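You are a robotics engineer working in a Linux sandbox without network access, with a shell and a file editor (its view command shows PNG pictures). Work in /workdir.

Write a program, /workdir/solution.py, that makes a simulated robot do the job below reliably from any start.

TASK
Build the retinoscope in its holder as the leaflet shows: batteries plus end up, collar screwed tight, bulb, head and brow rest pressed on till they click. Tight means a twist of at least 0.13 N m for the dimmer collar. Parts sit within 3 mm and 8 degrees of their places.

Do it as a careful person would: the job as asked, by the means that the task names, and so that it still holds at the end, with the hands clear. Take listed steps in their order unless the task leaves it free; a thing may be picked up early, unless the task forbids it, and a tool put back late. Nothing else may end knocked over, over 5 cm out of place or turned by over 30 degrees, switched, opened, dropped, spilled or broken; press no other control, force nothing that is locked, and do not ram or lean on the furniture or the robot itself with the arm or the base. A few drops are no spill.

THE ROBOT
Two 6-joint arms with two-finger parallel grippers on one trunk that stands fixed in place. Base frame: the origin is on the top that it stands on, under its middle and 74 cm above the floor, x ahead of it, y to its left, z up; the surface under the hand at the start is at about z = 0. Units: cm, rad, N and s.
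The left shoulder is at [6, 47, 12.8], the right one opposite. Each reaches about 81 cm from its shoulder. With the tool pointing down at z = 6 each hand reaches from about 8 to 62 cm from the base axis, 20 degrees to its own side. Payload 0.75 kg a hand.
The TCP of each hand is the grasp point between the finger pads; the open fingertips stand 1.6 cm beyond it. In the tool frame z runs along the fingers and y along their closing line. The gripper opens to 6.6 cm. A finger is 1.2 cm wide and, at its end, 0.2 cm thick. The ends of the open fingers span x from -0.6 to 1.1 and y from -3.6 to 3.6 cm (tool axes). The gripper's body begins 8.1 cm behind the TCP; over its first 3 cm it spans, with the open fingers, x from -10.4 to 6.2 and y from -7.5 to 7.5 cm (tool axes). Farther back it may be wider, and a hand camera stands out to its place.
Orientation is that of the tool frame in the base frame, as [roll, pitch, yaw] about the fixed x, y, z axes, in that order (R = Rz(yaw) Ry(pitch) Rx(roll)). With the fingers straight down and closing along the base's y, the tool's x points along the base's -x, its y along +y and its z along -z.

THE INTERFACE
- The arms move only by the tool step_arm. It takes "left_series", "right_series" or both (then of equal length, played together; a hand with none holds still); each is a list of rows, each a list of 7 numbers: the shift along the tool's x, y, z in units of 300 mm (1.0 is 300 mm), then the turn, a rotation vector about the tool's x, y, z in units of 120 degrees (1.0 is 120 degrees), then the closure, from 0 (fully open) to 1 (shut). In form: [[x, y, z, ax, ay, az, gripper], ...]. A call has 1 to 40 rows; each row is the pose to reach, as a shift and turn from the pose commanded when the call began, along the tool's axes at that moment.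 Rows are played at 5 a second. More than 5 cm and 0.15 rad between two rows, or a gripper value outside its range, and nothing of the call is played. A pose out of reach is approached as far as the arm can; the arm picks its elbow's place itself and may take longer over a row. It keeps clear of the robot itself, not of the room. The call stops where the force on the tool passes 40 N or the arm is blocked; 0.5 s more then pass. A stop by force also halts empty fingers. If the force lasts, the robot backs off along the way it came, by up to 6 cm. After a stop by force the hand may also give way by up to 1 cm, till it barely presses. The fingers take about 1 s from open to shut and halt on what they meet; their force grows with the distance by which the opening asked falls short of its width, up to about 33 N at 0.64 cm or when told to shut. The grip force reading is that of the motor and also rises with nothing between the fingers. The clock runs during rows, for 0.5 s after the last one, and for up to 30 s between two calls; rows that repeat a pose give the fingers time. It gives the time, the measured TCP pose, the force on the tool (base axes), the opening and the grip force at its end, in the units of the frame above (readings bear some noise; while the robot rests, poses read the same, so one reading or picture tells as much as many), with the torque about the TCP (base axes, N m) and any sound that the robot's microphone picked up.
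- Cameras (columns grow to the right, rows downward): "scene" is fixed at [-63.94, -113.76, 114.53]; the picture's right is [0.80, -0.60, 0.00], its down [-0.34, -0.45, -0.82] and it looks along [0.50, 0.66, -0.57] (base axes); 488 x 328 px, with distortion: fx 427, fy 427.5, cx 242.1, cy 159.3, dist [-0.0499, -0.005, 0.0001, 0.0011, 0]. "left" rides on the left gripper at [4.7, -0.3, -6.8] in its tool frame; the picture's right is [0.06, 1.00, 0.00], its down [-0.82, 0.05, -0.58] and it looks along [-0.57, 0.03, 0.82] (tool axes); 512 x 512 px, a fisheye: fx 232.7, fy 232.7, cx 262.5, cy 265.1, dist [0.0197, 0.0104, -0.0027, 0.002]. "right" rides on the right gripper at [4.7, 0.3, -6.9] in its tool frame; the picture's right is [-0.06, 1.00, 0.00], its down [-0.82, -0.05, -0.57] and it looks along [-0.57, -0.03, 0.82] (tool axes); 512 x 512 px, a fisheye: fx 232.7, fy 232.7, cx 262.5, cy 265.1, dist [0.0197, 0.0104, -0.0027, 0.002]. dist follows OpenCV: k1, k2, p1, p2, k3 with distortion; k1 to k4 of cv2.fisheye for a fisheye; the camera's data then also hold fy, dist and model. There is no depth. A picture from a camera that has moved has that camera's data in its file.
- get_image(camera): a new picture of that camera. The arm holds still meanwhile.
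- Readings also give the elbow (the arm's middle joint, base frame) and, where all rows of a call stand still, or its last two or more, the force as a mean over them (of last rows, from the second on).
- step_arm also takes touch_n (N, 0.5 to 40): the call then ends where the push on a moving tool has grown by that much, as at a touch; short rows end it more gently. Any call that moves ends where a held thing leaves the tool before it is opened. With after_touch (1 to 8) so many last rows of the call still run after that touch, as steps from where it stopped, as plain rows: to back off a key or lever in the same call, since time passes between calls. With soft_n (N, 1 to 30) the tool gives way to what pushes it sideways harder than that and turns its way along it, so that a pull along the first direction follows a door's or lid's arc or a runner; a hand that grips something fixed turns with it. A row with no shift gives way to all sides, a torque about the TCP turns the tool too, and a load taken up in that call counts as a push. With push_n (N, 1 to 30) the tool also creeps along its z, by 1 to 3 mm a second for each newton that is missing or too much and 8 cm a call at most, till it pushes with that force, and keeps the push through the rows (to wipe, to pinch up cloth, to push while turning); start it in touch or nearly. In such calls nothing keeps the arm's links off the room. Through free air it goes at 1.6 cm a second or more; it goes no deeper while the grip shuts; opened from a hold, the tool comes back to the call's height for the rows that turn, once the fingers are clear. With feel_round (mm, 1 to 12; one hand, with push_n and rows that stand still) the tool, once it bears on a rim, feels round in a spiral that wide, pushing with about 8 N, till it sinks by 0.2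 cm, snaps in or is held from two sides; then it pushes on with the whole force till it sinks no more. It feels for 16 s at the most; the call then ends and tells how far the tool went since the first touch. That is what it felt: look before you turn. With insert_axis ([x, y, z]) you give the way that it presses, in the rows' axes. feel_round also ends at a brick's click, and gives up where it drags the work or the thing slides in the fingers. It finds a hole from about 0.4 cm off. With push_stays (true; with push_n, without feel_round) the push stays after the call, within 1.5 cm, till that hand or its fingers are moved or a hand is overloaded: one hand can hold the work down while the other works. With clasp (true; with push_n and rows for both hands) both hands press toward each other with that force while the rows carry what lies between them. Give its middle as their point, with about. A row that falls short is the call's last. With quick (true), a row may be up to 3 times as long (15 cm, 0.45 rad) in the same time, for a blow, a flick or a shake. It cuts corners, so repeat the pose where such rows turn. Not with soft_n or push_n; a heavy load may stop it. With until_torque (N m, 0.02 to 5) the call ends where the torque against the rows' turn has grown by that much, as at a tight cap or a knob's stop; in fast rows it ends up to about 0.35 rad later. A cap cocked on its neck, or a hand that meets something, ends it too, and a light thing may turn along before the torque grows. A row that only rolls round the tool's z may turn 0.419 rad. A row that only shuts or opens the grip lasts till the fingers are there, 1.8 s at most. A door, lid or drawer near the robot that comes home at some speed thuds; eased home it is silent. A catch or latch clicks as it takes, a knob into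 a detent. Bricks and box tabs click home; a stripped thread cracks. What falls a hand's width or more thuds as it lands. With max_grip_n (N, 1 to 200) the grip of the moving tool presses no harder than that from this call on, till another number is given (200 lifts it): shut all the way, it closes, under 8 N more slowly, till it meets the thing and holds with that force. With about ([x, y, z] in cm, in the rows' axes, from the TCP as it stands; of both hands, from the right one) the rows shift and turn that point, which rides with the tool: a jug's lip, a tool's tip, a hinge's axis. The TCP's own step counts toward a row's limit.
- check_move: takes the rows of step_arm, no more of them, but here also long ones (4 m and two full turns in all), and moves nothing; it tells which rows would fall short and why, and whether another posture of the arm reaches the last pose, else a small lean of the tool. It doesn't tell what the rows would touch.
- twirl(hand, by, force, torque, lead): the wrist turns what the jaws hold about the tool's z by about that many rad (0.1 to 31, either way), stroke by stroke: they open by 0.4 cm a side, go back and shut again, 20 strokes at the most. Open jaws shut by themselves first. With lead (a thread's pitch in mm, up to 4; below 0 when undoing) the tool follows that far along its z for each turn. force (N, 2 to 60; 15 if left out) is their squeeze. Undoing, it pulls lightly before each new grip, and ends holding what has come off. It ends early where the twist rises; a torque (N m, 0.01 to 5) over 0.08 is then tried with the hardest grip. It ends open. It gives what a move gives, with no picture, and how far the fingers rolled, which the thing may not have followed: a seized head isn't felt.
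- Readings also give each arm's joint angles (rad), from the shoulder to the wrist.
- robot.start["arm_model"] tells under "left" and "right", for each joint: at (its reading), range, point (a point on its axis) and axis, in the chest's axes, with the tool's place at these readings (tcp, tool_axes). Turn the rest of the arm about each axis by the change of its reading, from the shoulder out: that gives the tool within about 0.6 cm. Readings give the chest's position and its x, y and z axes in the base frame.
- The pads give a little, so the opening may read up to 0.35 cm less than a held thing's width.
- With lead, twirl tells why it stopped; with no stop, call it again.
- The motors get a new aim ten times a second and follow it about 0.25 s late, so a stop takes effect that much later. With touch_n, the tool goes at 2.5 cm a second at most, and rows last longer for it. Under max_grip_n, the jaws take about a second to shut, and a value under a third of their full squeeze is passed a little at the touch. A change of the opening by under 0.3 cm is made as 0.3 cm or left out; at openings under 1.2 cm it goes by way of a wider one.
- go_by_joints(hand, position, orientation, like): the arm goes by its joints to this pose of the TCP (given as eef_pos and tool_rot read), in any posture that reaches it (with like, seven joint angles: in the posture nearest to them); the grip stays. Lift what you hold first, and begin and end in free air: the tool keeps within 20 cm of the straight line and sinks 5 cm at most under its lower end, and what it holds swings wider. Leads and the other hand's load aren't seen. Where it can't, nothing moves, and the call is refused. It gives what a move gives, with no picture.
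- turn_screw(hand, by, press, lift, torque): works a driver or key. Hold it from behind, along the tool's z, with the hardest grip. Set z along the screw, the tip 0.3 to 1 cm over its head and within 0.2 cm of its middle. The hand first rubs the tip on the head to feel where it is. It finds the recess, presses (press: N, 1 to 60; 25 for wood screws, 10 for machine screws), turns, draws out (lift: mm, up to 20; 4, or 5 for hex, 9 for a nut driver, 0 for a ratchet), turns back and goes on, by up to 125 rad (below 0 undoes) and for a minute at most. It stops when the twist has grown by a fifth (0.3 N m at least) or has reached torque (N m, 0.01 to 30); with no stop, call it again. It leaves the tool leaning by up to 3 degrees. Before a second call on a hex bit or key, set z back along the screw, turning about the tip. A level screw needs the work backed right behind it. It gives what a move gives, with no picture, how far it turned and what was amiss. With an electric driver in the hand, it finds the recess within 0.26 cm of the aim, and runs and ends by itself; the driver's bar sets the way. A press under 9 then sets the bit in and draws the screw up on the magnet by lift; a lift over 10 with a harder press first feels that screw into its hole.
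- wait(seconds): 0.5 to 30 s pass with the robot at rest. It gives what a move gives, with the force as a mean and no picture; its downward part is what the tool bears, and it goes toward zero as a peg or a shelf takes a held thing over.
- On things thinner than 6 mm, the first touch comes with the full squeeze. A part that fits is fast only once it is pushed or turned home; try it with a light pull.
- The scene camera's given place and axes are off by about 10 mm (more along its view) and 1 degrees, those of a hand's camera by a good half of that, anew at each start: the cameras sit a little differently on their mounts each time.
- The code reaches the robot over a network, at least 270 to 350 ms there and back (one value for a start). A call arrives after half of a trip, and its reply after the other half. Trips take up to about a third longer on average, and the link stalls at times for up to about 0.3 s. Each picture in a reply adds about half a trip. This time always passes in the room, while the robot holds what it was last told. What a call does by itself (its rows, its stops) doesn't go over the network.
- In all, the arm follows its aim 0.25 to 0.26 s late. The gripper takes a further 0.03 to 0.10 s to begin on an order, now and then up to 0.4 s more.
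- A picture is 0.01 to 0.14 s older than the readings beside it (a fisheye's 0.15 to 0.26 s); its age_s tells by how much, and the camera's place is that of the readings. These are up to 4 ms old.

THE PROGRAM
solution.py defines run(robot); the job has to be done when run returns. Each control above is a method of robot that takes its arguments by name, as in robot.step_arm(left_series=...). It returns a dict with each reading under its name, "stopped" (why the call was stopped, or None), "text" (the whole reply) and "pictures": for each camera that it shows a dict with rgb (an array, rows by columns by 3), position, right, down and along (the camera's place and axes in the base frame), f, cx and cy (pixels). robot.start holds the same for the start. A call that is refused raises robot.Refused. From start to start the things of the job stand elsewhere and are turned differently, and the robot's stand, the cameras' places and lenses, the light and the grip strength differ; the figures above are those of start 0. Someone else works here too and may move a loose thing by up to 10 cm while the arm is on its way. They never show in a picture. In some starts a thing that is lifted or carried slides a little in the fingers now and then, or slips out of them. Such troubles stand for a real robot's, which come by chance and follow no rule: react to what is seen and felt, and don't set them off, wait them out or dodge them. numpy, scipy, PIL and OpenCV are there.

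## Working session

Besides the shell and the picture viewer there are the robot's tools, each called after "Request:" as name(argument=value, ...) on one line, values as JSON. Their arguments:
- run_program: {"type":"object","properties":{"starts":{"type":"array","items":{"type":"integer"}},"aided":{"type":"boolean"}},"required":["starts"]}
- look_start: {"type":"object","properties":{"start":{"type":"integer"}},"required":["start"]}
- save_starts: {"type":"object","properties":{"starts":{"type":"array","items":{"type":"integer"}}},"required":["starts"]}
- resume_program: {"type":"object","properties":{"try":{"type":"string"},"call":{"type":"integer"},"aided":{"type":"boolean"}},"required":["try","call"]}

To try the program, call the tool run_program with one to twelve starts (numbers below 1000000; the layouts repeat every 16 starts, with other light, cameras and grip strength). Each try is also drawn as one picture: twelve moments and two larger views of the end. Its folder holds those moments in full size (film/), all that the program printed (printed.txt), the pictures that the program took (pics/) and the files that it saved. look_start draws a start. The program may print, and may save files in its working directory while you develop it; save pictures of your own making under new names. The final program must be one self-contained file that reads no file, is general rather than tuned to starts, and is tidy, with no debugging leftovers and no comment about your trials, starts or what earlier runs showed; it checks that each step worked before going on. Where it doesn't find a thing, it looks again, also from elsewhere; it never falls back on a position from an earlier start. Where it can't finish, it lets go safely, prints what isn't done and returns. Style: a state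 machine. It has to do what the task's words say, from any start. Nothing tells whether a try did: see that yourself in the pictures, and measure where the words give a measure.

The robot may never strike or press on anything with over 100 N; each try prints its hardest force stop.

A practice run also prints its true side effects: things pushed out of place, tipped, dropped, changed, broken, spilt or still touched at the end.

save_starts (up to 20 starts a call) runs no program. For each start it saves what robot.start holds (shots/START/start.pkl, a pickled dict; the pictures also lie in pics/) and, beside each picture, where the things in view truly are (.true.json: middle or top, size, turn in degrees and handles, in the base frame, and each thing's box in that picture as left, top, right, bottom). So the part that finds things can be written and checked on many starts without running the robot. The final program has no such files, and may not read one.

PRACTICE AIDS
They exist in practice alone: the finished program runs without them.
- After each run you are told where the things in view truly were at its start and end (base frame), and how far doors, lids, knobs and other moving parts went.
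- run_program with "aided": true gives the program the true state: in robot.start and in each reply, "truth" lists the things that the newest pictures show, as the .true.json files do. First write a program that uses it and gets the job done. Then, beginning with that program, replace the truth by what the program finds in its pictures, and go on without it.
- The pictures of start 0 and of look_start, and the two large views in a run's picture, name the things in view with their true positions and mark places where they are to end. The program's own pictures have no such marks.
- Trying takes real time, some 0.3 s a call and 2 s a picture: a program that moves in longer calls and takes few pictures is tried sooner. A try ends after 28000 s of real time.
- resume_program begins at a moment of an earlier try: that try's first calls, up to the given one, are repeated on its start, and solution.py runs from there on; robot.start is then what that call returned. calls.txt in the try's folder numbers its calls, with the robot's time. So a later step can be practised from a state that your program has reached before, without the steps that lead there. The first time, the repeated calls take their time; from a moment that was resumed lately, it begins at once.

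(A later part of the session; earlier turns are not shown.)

```bash
cd /workdir; wc -l src/*.py exp/lab4.py; ls runs | tail -30
```

```text
    87 src/a_head.py
   221 src/b_shapes.py
   274 src/c_sight.py
   353 src/ca_find.py
   216 src/d_hand.py
   225 src/e_plan.py
   303 src/f_cell.py
   462 src/g_job.py
   106 exp/lab4.py
  2247 total
024_start6
025_start10
025_start2
025_start3
025_start6
026_start0
026_start14
026_start2
026_start3
026_start5
026_start6
027_start0
027_start14
027_start2
027_start3
027_start5
027_start6
028_start1
028_start10
028_start11
028_start12
028_start13
028_start15
028_start4
028_start7
028_start8
028_start9
029_start2
029_start3
029_start5
```

```bash
cd /workdir; cat src/a_head.py src/b_shapes.py
```

```text
import itertools

import numpy as np
import cv2
from scipy.spatial import ConvexHull
from scipy.spatial.transform import Rotation

EX, EY, EZ = np.eye(3)


# ---------------------------------------------------------------- geometry

def unit(v):
    v = np.asarray(v, float)
    return v / (np.linalg.norm(v, axis=-1, keepdims=True) + 1e-12)


def cross(a, b):
    return a[..., [1, 2, 0]] * b[..., [2, 0, 1]] - a[..., [2, 0, 1]] * b[..., [1, 2, 0]]


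def turn(vector):
    return cv2.Rodrigues(np.array(vector, float))[0]


def turn_vector(R):
    return Rotation.from_matrix(R).as_rotvec()


def about(axis, degrees):
    return turn(unit(axis) * np.radians(degrees))


def angle(a, b):
    return np.degrees(np.arccos(np.clip(unit(a) @ unit(b), -1, 1)))


def heading_of(v):
    return np.degrees(np.arctan2(v[1], v[0]))


def wrap(degrees, period=360):
    return (degrees + period / 2) % period - period / 2


def swing(a, b):
    """The shortest rotation that takes direction a to direction b."""
    return about(cross(a, b) + 1e-9 * EX, angle(a, b))


def pose(p=(0, 0, 0), R=np.eye(3)):
    T = np.eye(4)
    T[:3, :3], T[:3, 3] = R, p
    return T


def inv(T):
    return pose(-T[:3, :3].T @ T[:3, 3], T[:3, :3].T)


def carry(T, points):
    return np.asarray(points) @ T[:3, :3].T + T[:3, 3]


def shifted(T, d):
    return pose(T[:3, 3] + d, T[:3, :3])


def turned(T, R, point):
    """T turned by R about a point."""
    return pose(point + R @ (T[:3, 3] - point), R @ T[:3, :3])


def gap(A, B):
    """Distance (cm) and angle (degrees) between two poses."""
    return (np.linalg.norm(A[:3, 3] - B[:3, 3]),
            np.degrees(np.linalg.norm(turn_vector(A[:3, :3].T @ B[:3, :3]))))


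def blend(A, B, s):
    w = turn_vector(A[:3, :3].T @ B[:3, :3])
    return pose(A[:3, 3] + s * (B[:3, 3] - A[:3, 3]), A[:3, :3] @ turn(s * w))


def tool_axes(heading, lean=0.0):
    """Fingers down, the camera looking toward heading, the fingers leaning that way."""
    return about(EZ, heading) @ about(EY, 180 - lean)


# ---------------------------------------------------------------- shapes

def circle(r, n=28):
    a = (np.arange(n) + 0.5) * 2 * np.pi / n
    return r * (1 + (np.pi / n) ** 2 / 3) * np.c_[np.cos(a), np.sin(a)]


def hexagon(flats):
    a = np.radians(30 + 60 * np.arange(6))
    return flats / np.sqrt(3) * np.c_[np.cos(a), np.sin(a)]


def oblong(w, d, r=0.0, r_left=None):
    """A rectangle with rounded corners; those at -x may have a radius of their own."""
    points = []
    for k, (sx, sy) in enumerate(((1, 1), (-1, 1), (-1, -1), (1, -1))):
        c = r if sx > 0 or r_left is None else r_left
        a = np.radians(90 * k + np.linspace(0, 90, 5 if c else 1))
        points.append(np.c_[sx * (w / 2 - c) + c * np.cos(a), sy * (d / 2 - c) + c * np.sin(a)])
    return np.vstack(points)


def layer(outline, z):
    return np.c_[outline, np.full(len(outline), float(z))]


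def prism(outline, z0, z1):
    return np.vstack([layer(outline, z0), layer(outline, z1)])


def disc(r, z0, z1):
    return prism(circle(r, 28 if r > 0.7 else 16), z0, z1)


class Solid:
    """A convex piece of a thing, with the paint of its faces and points along its edges."""

    def __init__(self, points, paint, top=None, spacing=0.3, exact=True):
        self.exact = exact
        hull = ConvexHull(points)
        self.corners, self.triangles = hull.points[hull.vertices], hull.points[hull.simplices]
        planes, face = np.unique(hull.equations.round(5), axis=0, return_inverse=True)
        self.normals, self.offsets, self.faces = planes[:, :3], -planes[:, 3], face
        self.paints = np.array([PAINT[paint(n) if callable(paint) else top if top and n[2] > 0.95 else paint]
                                for n in self.normals])
        self.middle = self.corners.mean(0)
        self.radius = np.linalg.norm(self.corners - self.middle, axis=1).max()
        edges = []
        for i, (corners, others) in enumerate(zip(hull.simplices, hull.neighbors)):
            for k, j in enumerate(others):
                if i < j and self.normals[face[i]] @ self.normals[face[j]] < 0.9999:
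                    a, b = hull.points[np.delete(corners, k)]
                    length = np.linalg.norm(b - a)
                    n = max(1, round(length / spacing))
                    edges += [np.r_[a + (b - a) * (m + 0.5) / n, unit(b - a), length / n, face[i], face[j]]
                              for m in range(n) if length > 0.04]
        edges = np.array(edges)
        self.points, self.tangents, self.lengths = edges[:, :3], edges[:, 3:6], edges[:, 6]
        self.sides = edges[:, 7:].astype(int)
        self.painted = self.paints[self.sides[:, 0]] != self.paints[self.sides[:, 1]]

    def outline(self, eye):
        """Which edge points can show as edges from eye."""
        front = (self.normals @ eye > self.offsets)[self.sides]
        return (front[:, 0] != front[:, 1]) | (front[:, 0] & self.painted)

    def cast(self, eye, rays):
        """The rays that hit, how far along, and the paint there."""
        to = self.middle - eye
        near = np.flatnonzero((rays @ to) ** 2 > to @ to - self.radius ** 2)
        rate = rays[near] @ self.normals.T
        t = (self.offsets - self.normals @ eye) / np.where(abs(rate) < 1e-9, 1e-9, rate)
        entry = np.where(rate <= -1e-9, t, -np.inf)
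        face, t_in = entry.argmax(1), entry.max(1)
        hit = (t_in < np.where(rate > -1e-9, t, np.inf).min(1)) & (t_in > 0)
        return near[hit], t_in[hit], self.paints[face[hit]]

    def distance(self, points):
        """About how far the points lie outside."""
        return (points @ self.normals.T - self.offsets).max(-1)

    def skin(self, spacing):
        """Points all over the surface."""
        n = int(3 * self.radius / spacing) + 2
        shares = np.array([(i, j, n - i - j) for i in range(n + 1) for j in range(n + 1 - i)]) / n
        points = np.vstack([self.corners, (shares @ self.triangles).reshape(-1, 3)])
        return np.vstack([self.corners, points[np.unique(np.round(points / spacing), axis=0, return_index=True)[1]]])


class Body:
    """A rigid thing: its solids and where it is believed to be."""

    def __init__(self, kind, T=None, solids=None):
        self.kind, self.T = kind, T
        self.solids = SHAPES[kind] if solids is None else solids
        self.corners = np.vstack([s.corners for s in self.solids])
        self.middle = (self.corners.min(0) + self.corners.max(0)) / 2
        self.radius = np.linalg.norm(self.corners - self.middle, axis=1).max()

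    @property
    def centre(self):
        return carry(self.T, self.middle)

    @property
    def axis(self):
        return self.T[:3, 2]

    def distance(self, points, within=3.0):
        """How far the points lie outside, as far as that is less than within."""
        distance = np.full(len(points), float(within))
        near = np.flatnonzero(((points - self.centre) ** 2).sum(1) < (self.radius + within) ** 2)
        local = carry(inv(self.T), points[near])
        for s in self.solids:
            close = ((local > s.corners.min(0) - within) & (local < s.corners.max(0) + within)).all(1)
            distance[near[close]] = np.minimum(distance[near[close]], s.distance(local[close]))
        return distance


METALS = ('chrome', 'knurl', 'even facet', 'odd facet')
# The span of each paint in log brightness, log red/green and log blue/green, against the table's colour.
COLOURS = {
    'room': [(-3.0, 1.0), (-2.0, 2.0), (-2.0, 2.0)],
    'table': [(-0.9, 0.3), (-0.025, 0.015), (-0.02, 0.015)],
    'wood': [(-0.7, 0.45), (0.10, 0.2), (-0.33, -0.16)],
    'rim': [(-1.5, -0.4), (0.05, 0.2), (-0.38, -0.1)],
    'teal': [(-1.1, -0.2), (-0.4, -0.14), (0.10, 0.22)],
    'slate': [(-1.8, -0.7), (-0.5, -0.25), (0.13, 0.25)],
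    'hole': [(-3.0, -1.1), (-0.35, 0.1), (-0.1, 0.3)],
    **dict.fromkeys(METALS, [(-2.2, 0.7), (-0.02, 0.17), (-0.26, 0.08)]),
    'green': [(-2.0, -0.1), (-0.9, -0.25), (-0.65, -0.15)],
    'yellow': [(-1.2, 0.3), (0.18, 0.42), (-1.4, -0.55)],
    'white': [(-0.5, 0.7), (0.02, 0.09), (-0.04, 0.04)],
    'blue': [(-2.0, 0.0), (-0.7, -0.15), (0.35, 0.85)],
    'red': [(-1.4, 0.0), (0.42, 1.2), (-0.25, 0.05)],
    'black': [(-2.7, -0.75), (-0.02, 0.09), (-0.08, 0.08)],
    'brass': [(-1.2, 0.35), (0.16, 0.42), (-1.1, -0.45)],
    'glass': [(-0.3, 0.4), (0.05, 0.15), (-0.25, -0.05)],
    'grey': [(-0.9, 0.25), (0.0, 0.04), (0.035, 0.09)],
    'steel': [(-0.9, 0.4), (0.01, 0.06), (-0.02, 0.05)],
    'hand': [(-3.0, -0.8), (-0.1, 0.15), (-0.15, 0.15)],
}
PAINT = {name: i for i, name in enumerate(COLOURS)}
SPANS = np.array(list(COLOURS.values()), np.float32)
DARK = SPANS[:, 0, 1] < -0.6


def on_face(points, y, z):
    """Points made along z, set on the face that looks along y."""
    return np.c_[points[:, 0], y + np.sign(y) * points[:, 2], z + points[:, 1]]


def at(points, x, y):
    return points + [x, y, 0]


def softened(w, d, r, r_left, z0, z1, bevel):
    return np.vstack([prism(oblong(w - 2 * inset, d - 2 * inset, r - inset, r_left - inset), z0 + rise, z1 - rise)
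                      for inset, rise in bevel * np.array([(1, 0), (0.3, 0.3), (0, 1)])])


def faceted(normal):
    """Paints that differ from one mirroring face of a six-sided prism to the next."""
    return 'chrome' if abs(normal[2]) > 0.5 else METALS[2 + round(heading_of(normal) / 60) % 2]


def seat_ring(r, x, y):
    return [Solid(at(disc(r + 0.29, 0.8, 1.15), x, y), 'steel'), Solid(at(disc(r, 1.15, 1.155), x, y), 'wood')]


SHAPES = {
    'holder': [Solid(prism(oblong(11.97, 10.97, 1.2), 0.05, 1.05), 'slate', 'teal', 0.5),
               Solid(disc(2.72, 1.05, 3.4), 'slate', 'teal'),
               Solid(prism(hexagon(3.27), 3.4, 3.405), 'hole')],
    'board': [Solid(prism(oblong(19, 19, 1.0), 0, 0.8), 'rim', 'wood', 0.6),
              *seat_ring(1.95, -6, 6), *seat_ring(1.4, 0, 0), *seat_ring(1.4, 6, 0),
              Solid(at(disc(0.8, 0.8, 1.6), -6, 0), 'steel'), Solid(at(disc(0.73, 0.8, 1.7), -6, -6), 'steel'),
              Solid(at(disc(0.55, 0.8, 2.8), 6, 6), 'steel'),
              Solid(at(prism(oblong(1.6, 1.0), 0.8, 1.4), 5.5, -6), 'steel')],
    'handle': [Solid(prism(hexagon(3.18), 0, 2.1), faceted, spacing=0.15), Solid(disc(1.6, 2.1, 9.8), 'knurl'),
               Solid(disc(1.55, 9.8, 10.8), 'chrome'), Solid(disc(1.38, 10.8, 10.805), 'hole')],
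    'battery': [Solid(disc(1.3, 0.06, 3.4), 'green'), Solid(disc(1.29, 3.4, 4.8), 'yellow', 'white'),
                Solid(disc(1.25, 0, 0.06), 'white'), Solid(disc(0.3, 4.8, 5.0), 'white')],
    'collar': [Solid(disc(1.92, 0, 0.9), 'black'), Solid(disc(1.92, 0.9, 1.2), 'red'),
               Solid(np.vstack([disc(1.6, 1.2, 1.3), layer(circle(0.85), 1.45)]), 'chrome'),
               Solid(disc(0.85, 1.45, 3.0), 'chrome'), Solid(disc(1.6, -0.005, 0), 'red', exact=False)],
    'bulb': [Solid(disc(0.33, 0, 1.0), 'brass'), Solid(disc(0.58, 1.0, 2.4), 'brass'),
             Solid(np.vstack([disc(0.35, 2.4, 2.9), layer(circle(0.17, 16), 3.2)]), 'glass')],
    'sleeve': [Solid(disc(1.4, 0, 3.0), 'blue'), Solid(disc(1.0, 3.0, 3.005), 'hole'), Solid(disc(1.0, -0.005, 0), 'hole')],
    'head': [Solid(disc(0.89, 0, 1.45), 'chrome'), Solid(disc(1.22, 1.45, 2.5), 'black'),
             Solid(prism(oblong(3.0, 2.36, 0.6), 2.5, 6.1), 'black'),
             Solid(prism(oblong(2.8, 2.18, 0.6), 6.1, 6.8), 'black'), Solid(prism(oblong(1.2, 0.6), 6.8, 6.805), 'hole'),
             Solid(on_face(disc(0.5, 0, 0.05), 1.2, 4.9), 'chrome'),
             Solid(on_face(disc(1.0, 0, 0.1), -1.2, 4.9), 'chrome')],
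    'brow rest': [Solid(prism(oblong(1.1, 0.55), 0, 0.6), 'steel'),
                  Solid(softened(4.38, 1.41, 0.69, 0.36, 0.6, 1.8, 0.22), 'grey')],
}


def block(x, y, z):
    return np.array([[a, b, c] for a in x for b in y for c in z], float)


# In the tool frame; a finger's y counts from its pad.
FINGER_TIP = np.vstack([block((-0.17, 0.89), (0, 0.02), (1.6,)), block((-1.52, 1.82), (0.28, 1.97), (-3,))])
FINGER_ROOT = np.vstack([FINGER_TIP[4:], block((-2.3, 2.4), (0.35, 2.8), (-4.8,)), block((-2.3, 2.4), (0.35, 3.0), (-8.1,))])
FINGERS = {side: [Solid(FINGER_TIP * [1, side, 1], 'hand', spacing=0.15), Solid(FINGER_ROOT * [1, side, 1], 'hand', exact=False)]
           for side in (1, -1)}
PALM = [Solid(block((-2.4, 2.4), (-7.5, 7.5), (-11.5, -8.1)), 'hand'),
        Solid(block((-3.2, 3.2), (-3.6, 3.6), (-23.0, -11.5)), 'hand'),
        Solid(np.vstack([block((-10.4, -6.5), (-2.3, 2.3), (-13.0, -10.3)), block((-8.2,), (-2.3, 2.3), (-8.6,)),
                         block((-3.0,), (-2.3, 2.3), (-14.5, -12.0))]), 'hand')]
LENS_BLOCK = Solid(block((2.4, 6.2), (-1.2, 1.2), (-9.5, -6.8)), 'hand')
SHAPES['mast'] = [Solid(disc(4.5, 0, 5.0), 'hand'),
                  Solid(np.vstack([layer(circle(3.5, 12), 5.0), layer(circle(3.5, 12), 11.0)]), 'hand'),
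                  Solid(np.vstack([layer(circle(1.8, 12), 10.0), at(layer(circle(1.8, 12), 60.0), -18, 0)]), 'hand')]
SHAPES['pedestal'] = [Solid(disc(11.9, 0, 9.6), 'hand', spacing=9)]      # with the room that the robot keeps around it
SHAPES['leaflet'] = [Solid(np.vstack([block((-0.7, 20), (-24, 24), (0,)), block((8.5, 10.5), (-24, 24), (27,))]), 'room', spacing=9)]
SHAPES['backdrop'] = [Solid(np.vstack([block((39.5, 70), (0,), (0,)), block((34.5, 70), (y,), (0,)), block((49, 70), (0,), (27,)),
                                       block((44, 70), (y,), (27,))]), 'room', spacing=9) for y in (-28, 28)]
```

```bash
cd /workdir; cat src/c_sight.py
```

```text
# ---------------------------------------------------------------- sight

GAMMA = 2.2


def tones(rgb):
    logs = np.log(np.maximum(rgb, 0) + 12)
    return np.stack([np.log((rgb.mean(-1) + 12) / 162), logs[..., 0] - logs[..., 1], logs[..., 2] - logs[..., 1]], -1)


def match(tone, spans, slack):
    """From 0 to 1, how well tones lie within a paint's spans."""
    beyond = np.maximum(np.maximum(spans[..., 0] - tone, tone - spans[..., 1]), 0) / np.float32(slack)
    return np.exp(-0.5 * (beyond * beyond).sum(-1))


class View:
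    """A picture of a hand's fisheye and the pose T of that camera."""

    def __init__(self, picture, hues=0):
        self.picture = picture
        self.f = np.array([picture['f'], picture['fy']], float)
        self.c = np.array([picture['cx'], picture['cy']], float)
        self.k = np.array(picture['dist'], float)
        axes = Rotation.from_matrix(np.array([picture['right'], picture['down'], picture['along']]).T)
        self.read = pose(picture['position'], axes.as_matrix())
        self.T = self.read.copy()
        self.rgb = cv2.GaussianBlur(picture['rgb'].astype(np.float32) ** GAMMA, (0, 0), 0.7) ** (1 / GAMMA)
        self.angles = np.linspace(0, 1.7, 1000)
        self.radii = self.bend(self.angles)
        self.blockers = []
        self.balance(hues)

    def balance(self, earlier):
        """Scale the colours so that the table, whose hue is the commonest in this view and earlier ones, is a middle grey."""
        spots = np.mgrid[0:36:0.7, -36:36:0.7, 0:1].reshape(3, -1).T
        pixels = self.project(spots)
        colours = self.sample(self.rgb, np.vstack([self.c, pixels[self.inside(pixels)]])[None])[0]
        tone = tones(colours)
        lit = tone[:, 0] > -0.9
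        self.hues = earlier + np.histogram2d(*tone[lit, 1:].T, 100, [(-0.505, 0.495)] * 2)[0]
        commonest = np.unravel_index(cv2.GaussianBlur(self.hues, (0, 0), 1.5).argmax(), self.hues.shape)
        plain = lit & (np.linalg.norm(tone[:, 1:] - (np.array(commonest) / 100 - 0.5), axis=1) < 0.05)
        if plain.sum() > 30:
            self.rgb *= 150 / np.median(colours[plain], axis=0)
        else:
            self.rgb /= np.exp(np.array([commonest[0], 50, commonest[1]], np.float32) / 100 - 0.5)

    def bend(self, a):
        b = a * a
        return a * (1 + b * (self.k[0] + b * (self.k[1] + b * (self.k[2] + b * self.k[3]))))

    def lens(self, X):
        r = np.hypot(X[..., 0], X[..., 1]) + 1e-9
        return self.c + self.f * X[..., :2] * (self.bend(np.minimum(np.arctan2(r, X[..., 2]), 1.7)) / r)[..., None]

    def project(self, points):
        return self.lens((points - self.T[:3, 3]) @ self.T[:3, :3])

    def rays(self, pixels):
        m = (pixels - self.c) / self.f
        r = np.linalg.norm(m, axis=-1) + 1e-9
        a = np.interp(r, self.radii, self.angles)
        return np.concatenate([m * (np.sin(a) / r)[..., None], np.cos(a)[..., None]], -1) @ self.T[:3, :3].T

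    @property
    def centre(self):
        return self.T[:3, 3]

    def faces(self, body):
        to = body.centre - self.centre
        return to @ self.T[:3, 2] > 0.4 * np.linalg.norm(to) - body.radius

    def inside(self, pixels, margin=6):
        size = np.array(self.rgb.shape[1::-1])
        return ((pixels > margin) & (pixels < size - 1 - margin)).all(-1) & \
            (np.linalg.norm(pixels - size / 2, axis=-1) < 0.5 * size[0] - margin)

    def sample(self, image, pixels):
        grid = pixels.astype(np.float32).reshape(-1, pixels.shape[-2], 2)
        return cv2.remap(image, grid, None, cv2.INTER_LINEAR, borderMode=cv2.BORDER_REPLICATE).reshape(
            pixels.shape[:-1] + image.shape[2:])

    def cast(self, rays, bodies):
        """Depth, paint and the index of the body that each ray meets first."""
        eye = self.T[:3, 3]
        depth = eye[2] / np.maximum(-rays[:, 2], 1e-6)
        spot = eye + rays * depth[:, None]
        paint = np.where((spot[:, 0] > -4) & (spot[:, 0] < 55) & (abs(spot[:, 1]) < 38), PAINT['table'], PAINT['room'])
        owner = np.full(len(rays), -1)
        for i, body in enumerate(bodies):
            to = body.centre - eye
            near = np.flatnonzero((rays @ to) ** 2 > to @ to - body.radius ** 2)
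            if len(near):
                local_eye, local = carry(inv(body.T), eye), rays[near] @ body.T[:3, :3]
                for solid in body.solids:
                    hit, t, colour = solid.cast(local_eye, local)
                    front = t < depth[near[hit]] + 0.5 * (owner[near[hit]] < 0) * t
                    hit = near[hit[front]]
                    depth[hit], paint[hit], owner[hit] = t[front], colour[front], i
        return depth, paint, owner


class Edges:
    """The edges of one body that a view should show, and where it does show them."""

    def __init__(self, view, body, scene):
        self.view, self.body = view, body
        eye = view.T[:3, 3]
        local_eye = carry(inv(body.T), eye)
        picks = [(s, s.outline(local_eye) & s.exact) for s in body.solids]
        points, tangents, lengths = (np.concatenate([getattr(s, name)[keep] for s, keep in picks])
                                     for name in ('points', 'tangents', 'lengths'))
        pixels = view.project(carry(body.T, points))
        along = (view.project(carry(body.T, points + 0.01 * tangents)) - pixels) * 100
        normals = unit(along)[:, ::-1] * [1, -1]
        keep = view.inside(pixels)
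        points, pixels, normals = points[keep], pixels[keep], normals[keep]
        weights = np.minimum(np.linalg.norm(along, axis=1) * lengths / 5, 1.5)[keep]
        rays = view.rays(pixels + np.array([0, -1.0, 1.0, -3.5, 3.5])[:, None, None] * normals)
        depth, paint, owner = (a.reshape(5, -1) for a in view.cast(rays.reshape(-1, 3), scene))
        distance = np.linalg.norm(carry(body.T, points) - eye, axis=1)
        keep = (depth[0] > distance - 0.08) | (owner[0] < 0)
        keep &= (paint[1] != paint[2]) & (owner[1:3] == scene.index(body)).any(0)
        if body.kind != 'finger':
            keep &= ((paint != PAINT['hand']) | (depth > distance + 0.5) & ~DARK[paint[1:3]].all(0)).all(0)
        self.points, self.pixels, self.normals = points[keep], pixels[keep], normals[keep]
        self.paints, self.weights = paint[1:3, keep], weights[keep]
        self.own = owner[1:3, keep] == scene.index(body)
        self.found = self.trust = None

    def profiles(self, reach):
        """Offsets along the normals, and how well each looks like the edge that is wanted."""
        offsets = np.arange(-reach - 3, reach + 3.1, 0.5)
        line = self.pixels[:, None] + offsets[None, :, None] * self.normals[:, None]
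        side = self.normals[:, None, ::-1] * [1.2, -1.2]
        colours = sum(self.view.sample(self.view.rgb, line + k * side) for k in (-1, 0, 1)) / 3
        light = (colours / 150) ** GAMMA
        slope = np.linalg.norm(light[:, 7:-5] - light[:, 5:-7], axis=-1)
        contrast = np.linalg.norm(colours[:, 7:-5] - colours[:, 5:-7], axis=-1)
        tone, look = tones(colours), 1.0
        for paints, own, part in zip(self.paints, self.own, (tone[:, 1:-11], tone[:, 11:-1])):
            floor = np.where(own, 0.05, 0.3)[:, None]
            look = look * (floor + (1 - floor) * match(part, SPANS[paints][:, None], (0.3, 0.08, 0.09)))
        return offsets[6:-6], slope, look * contrast / (contrast + 12)

    def search(self, reach, slide=False):
        """Pick the best edge on each normal; with slide, first shift them all together."""
        if not len(self.points):
            self.found, self.trust = self.pixels, self.weights
            return
        offsets, slope, strength = self.profiles(reach)
        expected, spread = np.zeros(len(slope)), reach / 2
        if slide:
            shifts = np.mgrid[-reach:reach + 1, -reach:reach + 1].reshape(2, -1).T
            shifts = shifts[np.linalg.norm(shifts, axis=1) <= reach]
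            index = np.round((shifts @ self.normals.T + reach) * 2).astype(int)
            total = strength[np.arange(len(slope)), index] @ self.weights
            total *= 1 - 0.15 * (np.linalg.norm(shifts, axis=1) / reach) ** 2
            expected, spread = self.normals @ shifts[total.argmax()], max(2.0, reach / 4)
        peaks = (slope[:, 1:-1] >= slope[:, :-2]) & (slope[:, 1:-1] > slope[:, 2:])
        merit = peaks * strength[:, 1:-1] * np.exp(-0.5 * ((offsets[1:-1] - expected[:, None]) / spread) ** 2)
        rows, best = np.arange(len(slope)), merit.argmax(1) + 1
        a, b, c = slope[rows, best - 1], slope[rows, best], slope[rows, best + 1]
        offset = offsets[best] + 0.25 * np.clip((c - a) / np.maximum(2 * b - a - c, 1e-6), -1, 1)
        self.found = self.pixels + offset[:, None] * self.normals
        self.trust = strength[rows, best] * (merit.max(1) > 0)

    def misses(self):
        return ((self.view.project(carry(self.body.T, self.points)) - self.found) * self.normals).sum(1)

    def linearise(self):
        """The points, their misses in pixels, and how these grow with a shift of the points."""
        world = carry(self.body.T, self.points)
        pixels = self.view.project(world + 1e-3 * np.eye(4, 3)[:, None])
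        misses = ((pixels - self.found) * self.normals).sum(-1)
        return world, misses[3], (misses[:3] - misses[3]).T * 1e3

    def agreement(self):
        """The amount of edge that was found in place, and the amount that was looked for."""
        return (self.weights * self.trust * np.exp(-0.5 * (self.misses() / 0.9) ** 2)).sum(), self.weights.sum()


class Belief:
    """Unknowns that a fit may change, how uncertain they are, and how they move bodies and views."""

    def __init__(self, doubt):
        self.doubt, self.firmness = doubt, np.linalg.inv(doubt)
        self.moved, self.links = np.zeros(len(doubt)), {}

    def link(self, things, point, basis):
        """The unknowns shift these things and turn them about point, as basis tells."""
        self.links.update({thing: (np.array(point, float), basis) for thing in things})
        return self

    def step(self, d):
        for thing, (point, basis) in self.links.items():
            motion = basis @ d
            thing.T = shifted(turned(thing.T, turn(motion[3:]), point), motion[:3])
            point += motion[:3]
        self.moved += d


def loose(things, shift, tilt, point=None):
    """The belief that these things may be off as one, by about so many cm and degrees."""
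    spread = np.r_[np.broadcast_to(shift, 3), np.radians(np.broadcast_to(tilt, 3))]
    return Belief(np.diag(spread ** 2)).link(things, things[0].centre if point is None else point, np.eye(6))


def fit(views, bodies, scene, beliefs, reaches=(8, 4, 2)):
    """Change the beliefs till the bodies' edges lie on those in the views."""
    ends = np.cumsum([len(b.moved) for b in beliefs])
    slots = [slice(end - len(b.moved), end) for end, b in zip(ends, beliefs)]
    pairs = []
    for view in views:
        for body in bodies + view.blockers:
            links = [(s, sign, *b.links[thing]) for s, b in zip(slots, beliefs) for thing, sign in ((body, 1), (view, -1))
                     if thing in b.links and not (body in b.links and view in b.links and b.links[body][1] is b.links[view][1])]
            if links and view.faces(body):
                pairs.append((view, body, links))
    for reach in reaches:
        groups = [(Edges(view, body, scene + view.blockers), links) for view, body, links in pairs]
        groups = [(g, links) for g, links in groups if len(g.points) > 2]
        for g, _ in groups:
            g.search(reach, slide=reach > 4)
        for tolerance in (reach, reach / 2, max(reach / 4, 0.7), max(reach / 5, 0.5)):
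            H, pull = np.zeros((ends[-1], ends[-1])), np.zeros(ends[-1])
            for s, b in zip(slots, beliefs):
                H[s, s], pull[s] = b.firmness, b.firmness @ b.moved
            for g, links in groups:
                world, miss, slope = g.linearise()
                w = g.weights * g.trust / (1 + (miss / tolerance) ** 2) / (1 + tolerance ** 2 / 4)
                terms = [(s, sign * np.c_[slope, cross(world - point, slope)] @ basis) for s, sign, point, basis in links]
                for s, J in terms:
                    pull[s] += J.T @ (w * miss)
                    for s2, J2 in terms:
                        H[s, s2] += J.T @ (w[:, None] * J2)
            doubt = np.linalg.inv(H)
            for s, b in zip(slots, beliefs):
                b.step(-doubt[s] @ pull)
                b.doubt = doubt[s, s]
    return [g for g, _ in groups]


def promise(view, body, scene, reach=3):
    """How much of the body's outline the view shows near its place, less a share of what it does not show."""
    edges = Edges(view, body, scene + view.blockers)
    if not len(edges.points):
        return 0.0
    offsets, _, strength = edges.profiles(reach)
    return ((strength * np.exp(-0.5 * (offsets / reach) ** 2)).max(1) - 0.2) @ edges.weights


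def support(groups):
    """The amount of edge that a fit found in place, and its share of what was looked for."""
    found, wanted = np.sum([g.agreement() for g in groups] + [(0, 1e-6)], axis=0)
    return found, found / wanted


def fingers_at(T, width):
    return [Body('finger', T @ pose([0, side * width / 2, 0]), solids) for side, solids in FINGERS.items()]


def find_mount(pictures, widths, nominal):
    """Where a hand's camera truly sits in its tool frame, from the outlines of the fingertips."""
    aloft, views, tries = pose([500, 0, 100]), [View(p) for p in pictures], []
    for x, y, z in np.vstack([np.zeros(3), block((-0.7, 0.7), (-0.3, 0.3), (-0.8, 0.8))]):
        for view, width in zip(views, widths):
            view.T, view.blockers = aloft @ shifted(nominal, [x, y, z]), fingers_at(aloft, width)
        groups = fit(views, [], [], [loose(views, 0.7, 0.45)], (24, 12, 6, 4, 3, 2))
        tries.append((support(groups)[0], inv(aloft) @ views[0].T))
    return max(tries, key=lambda t: t[0])[1]
```

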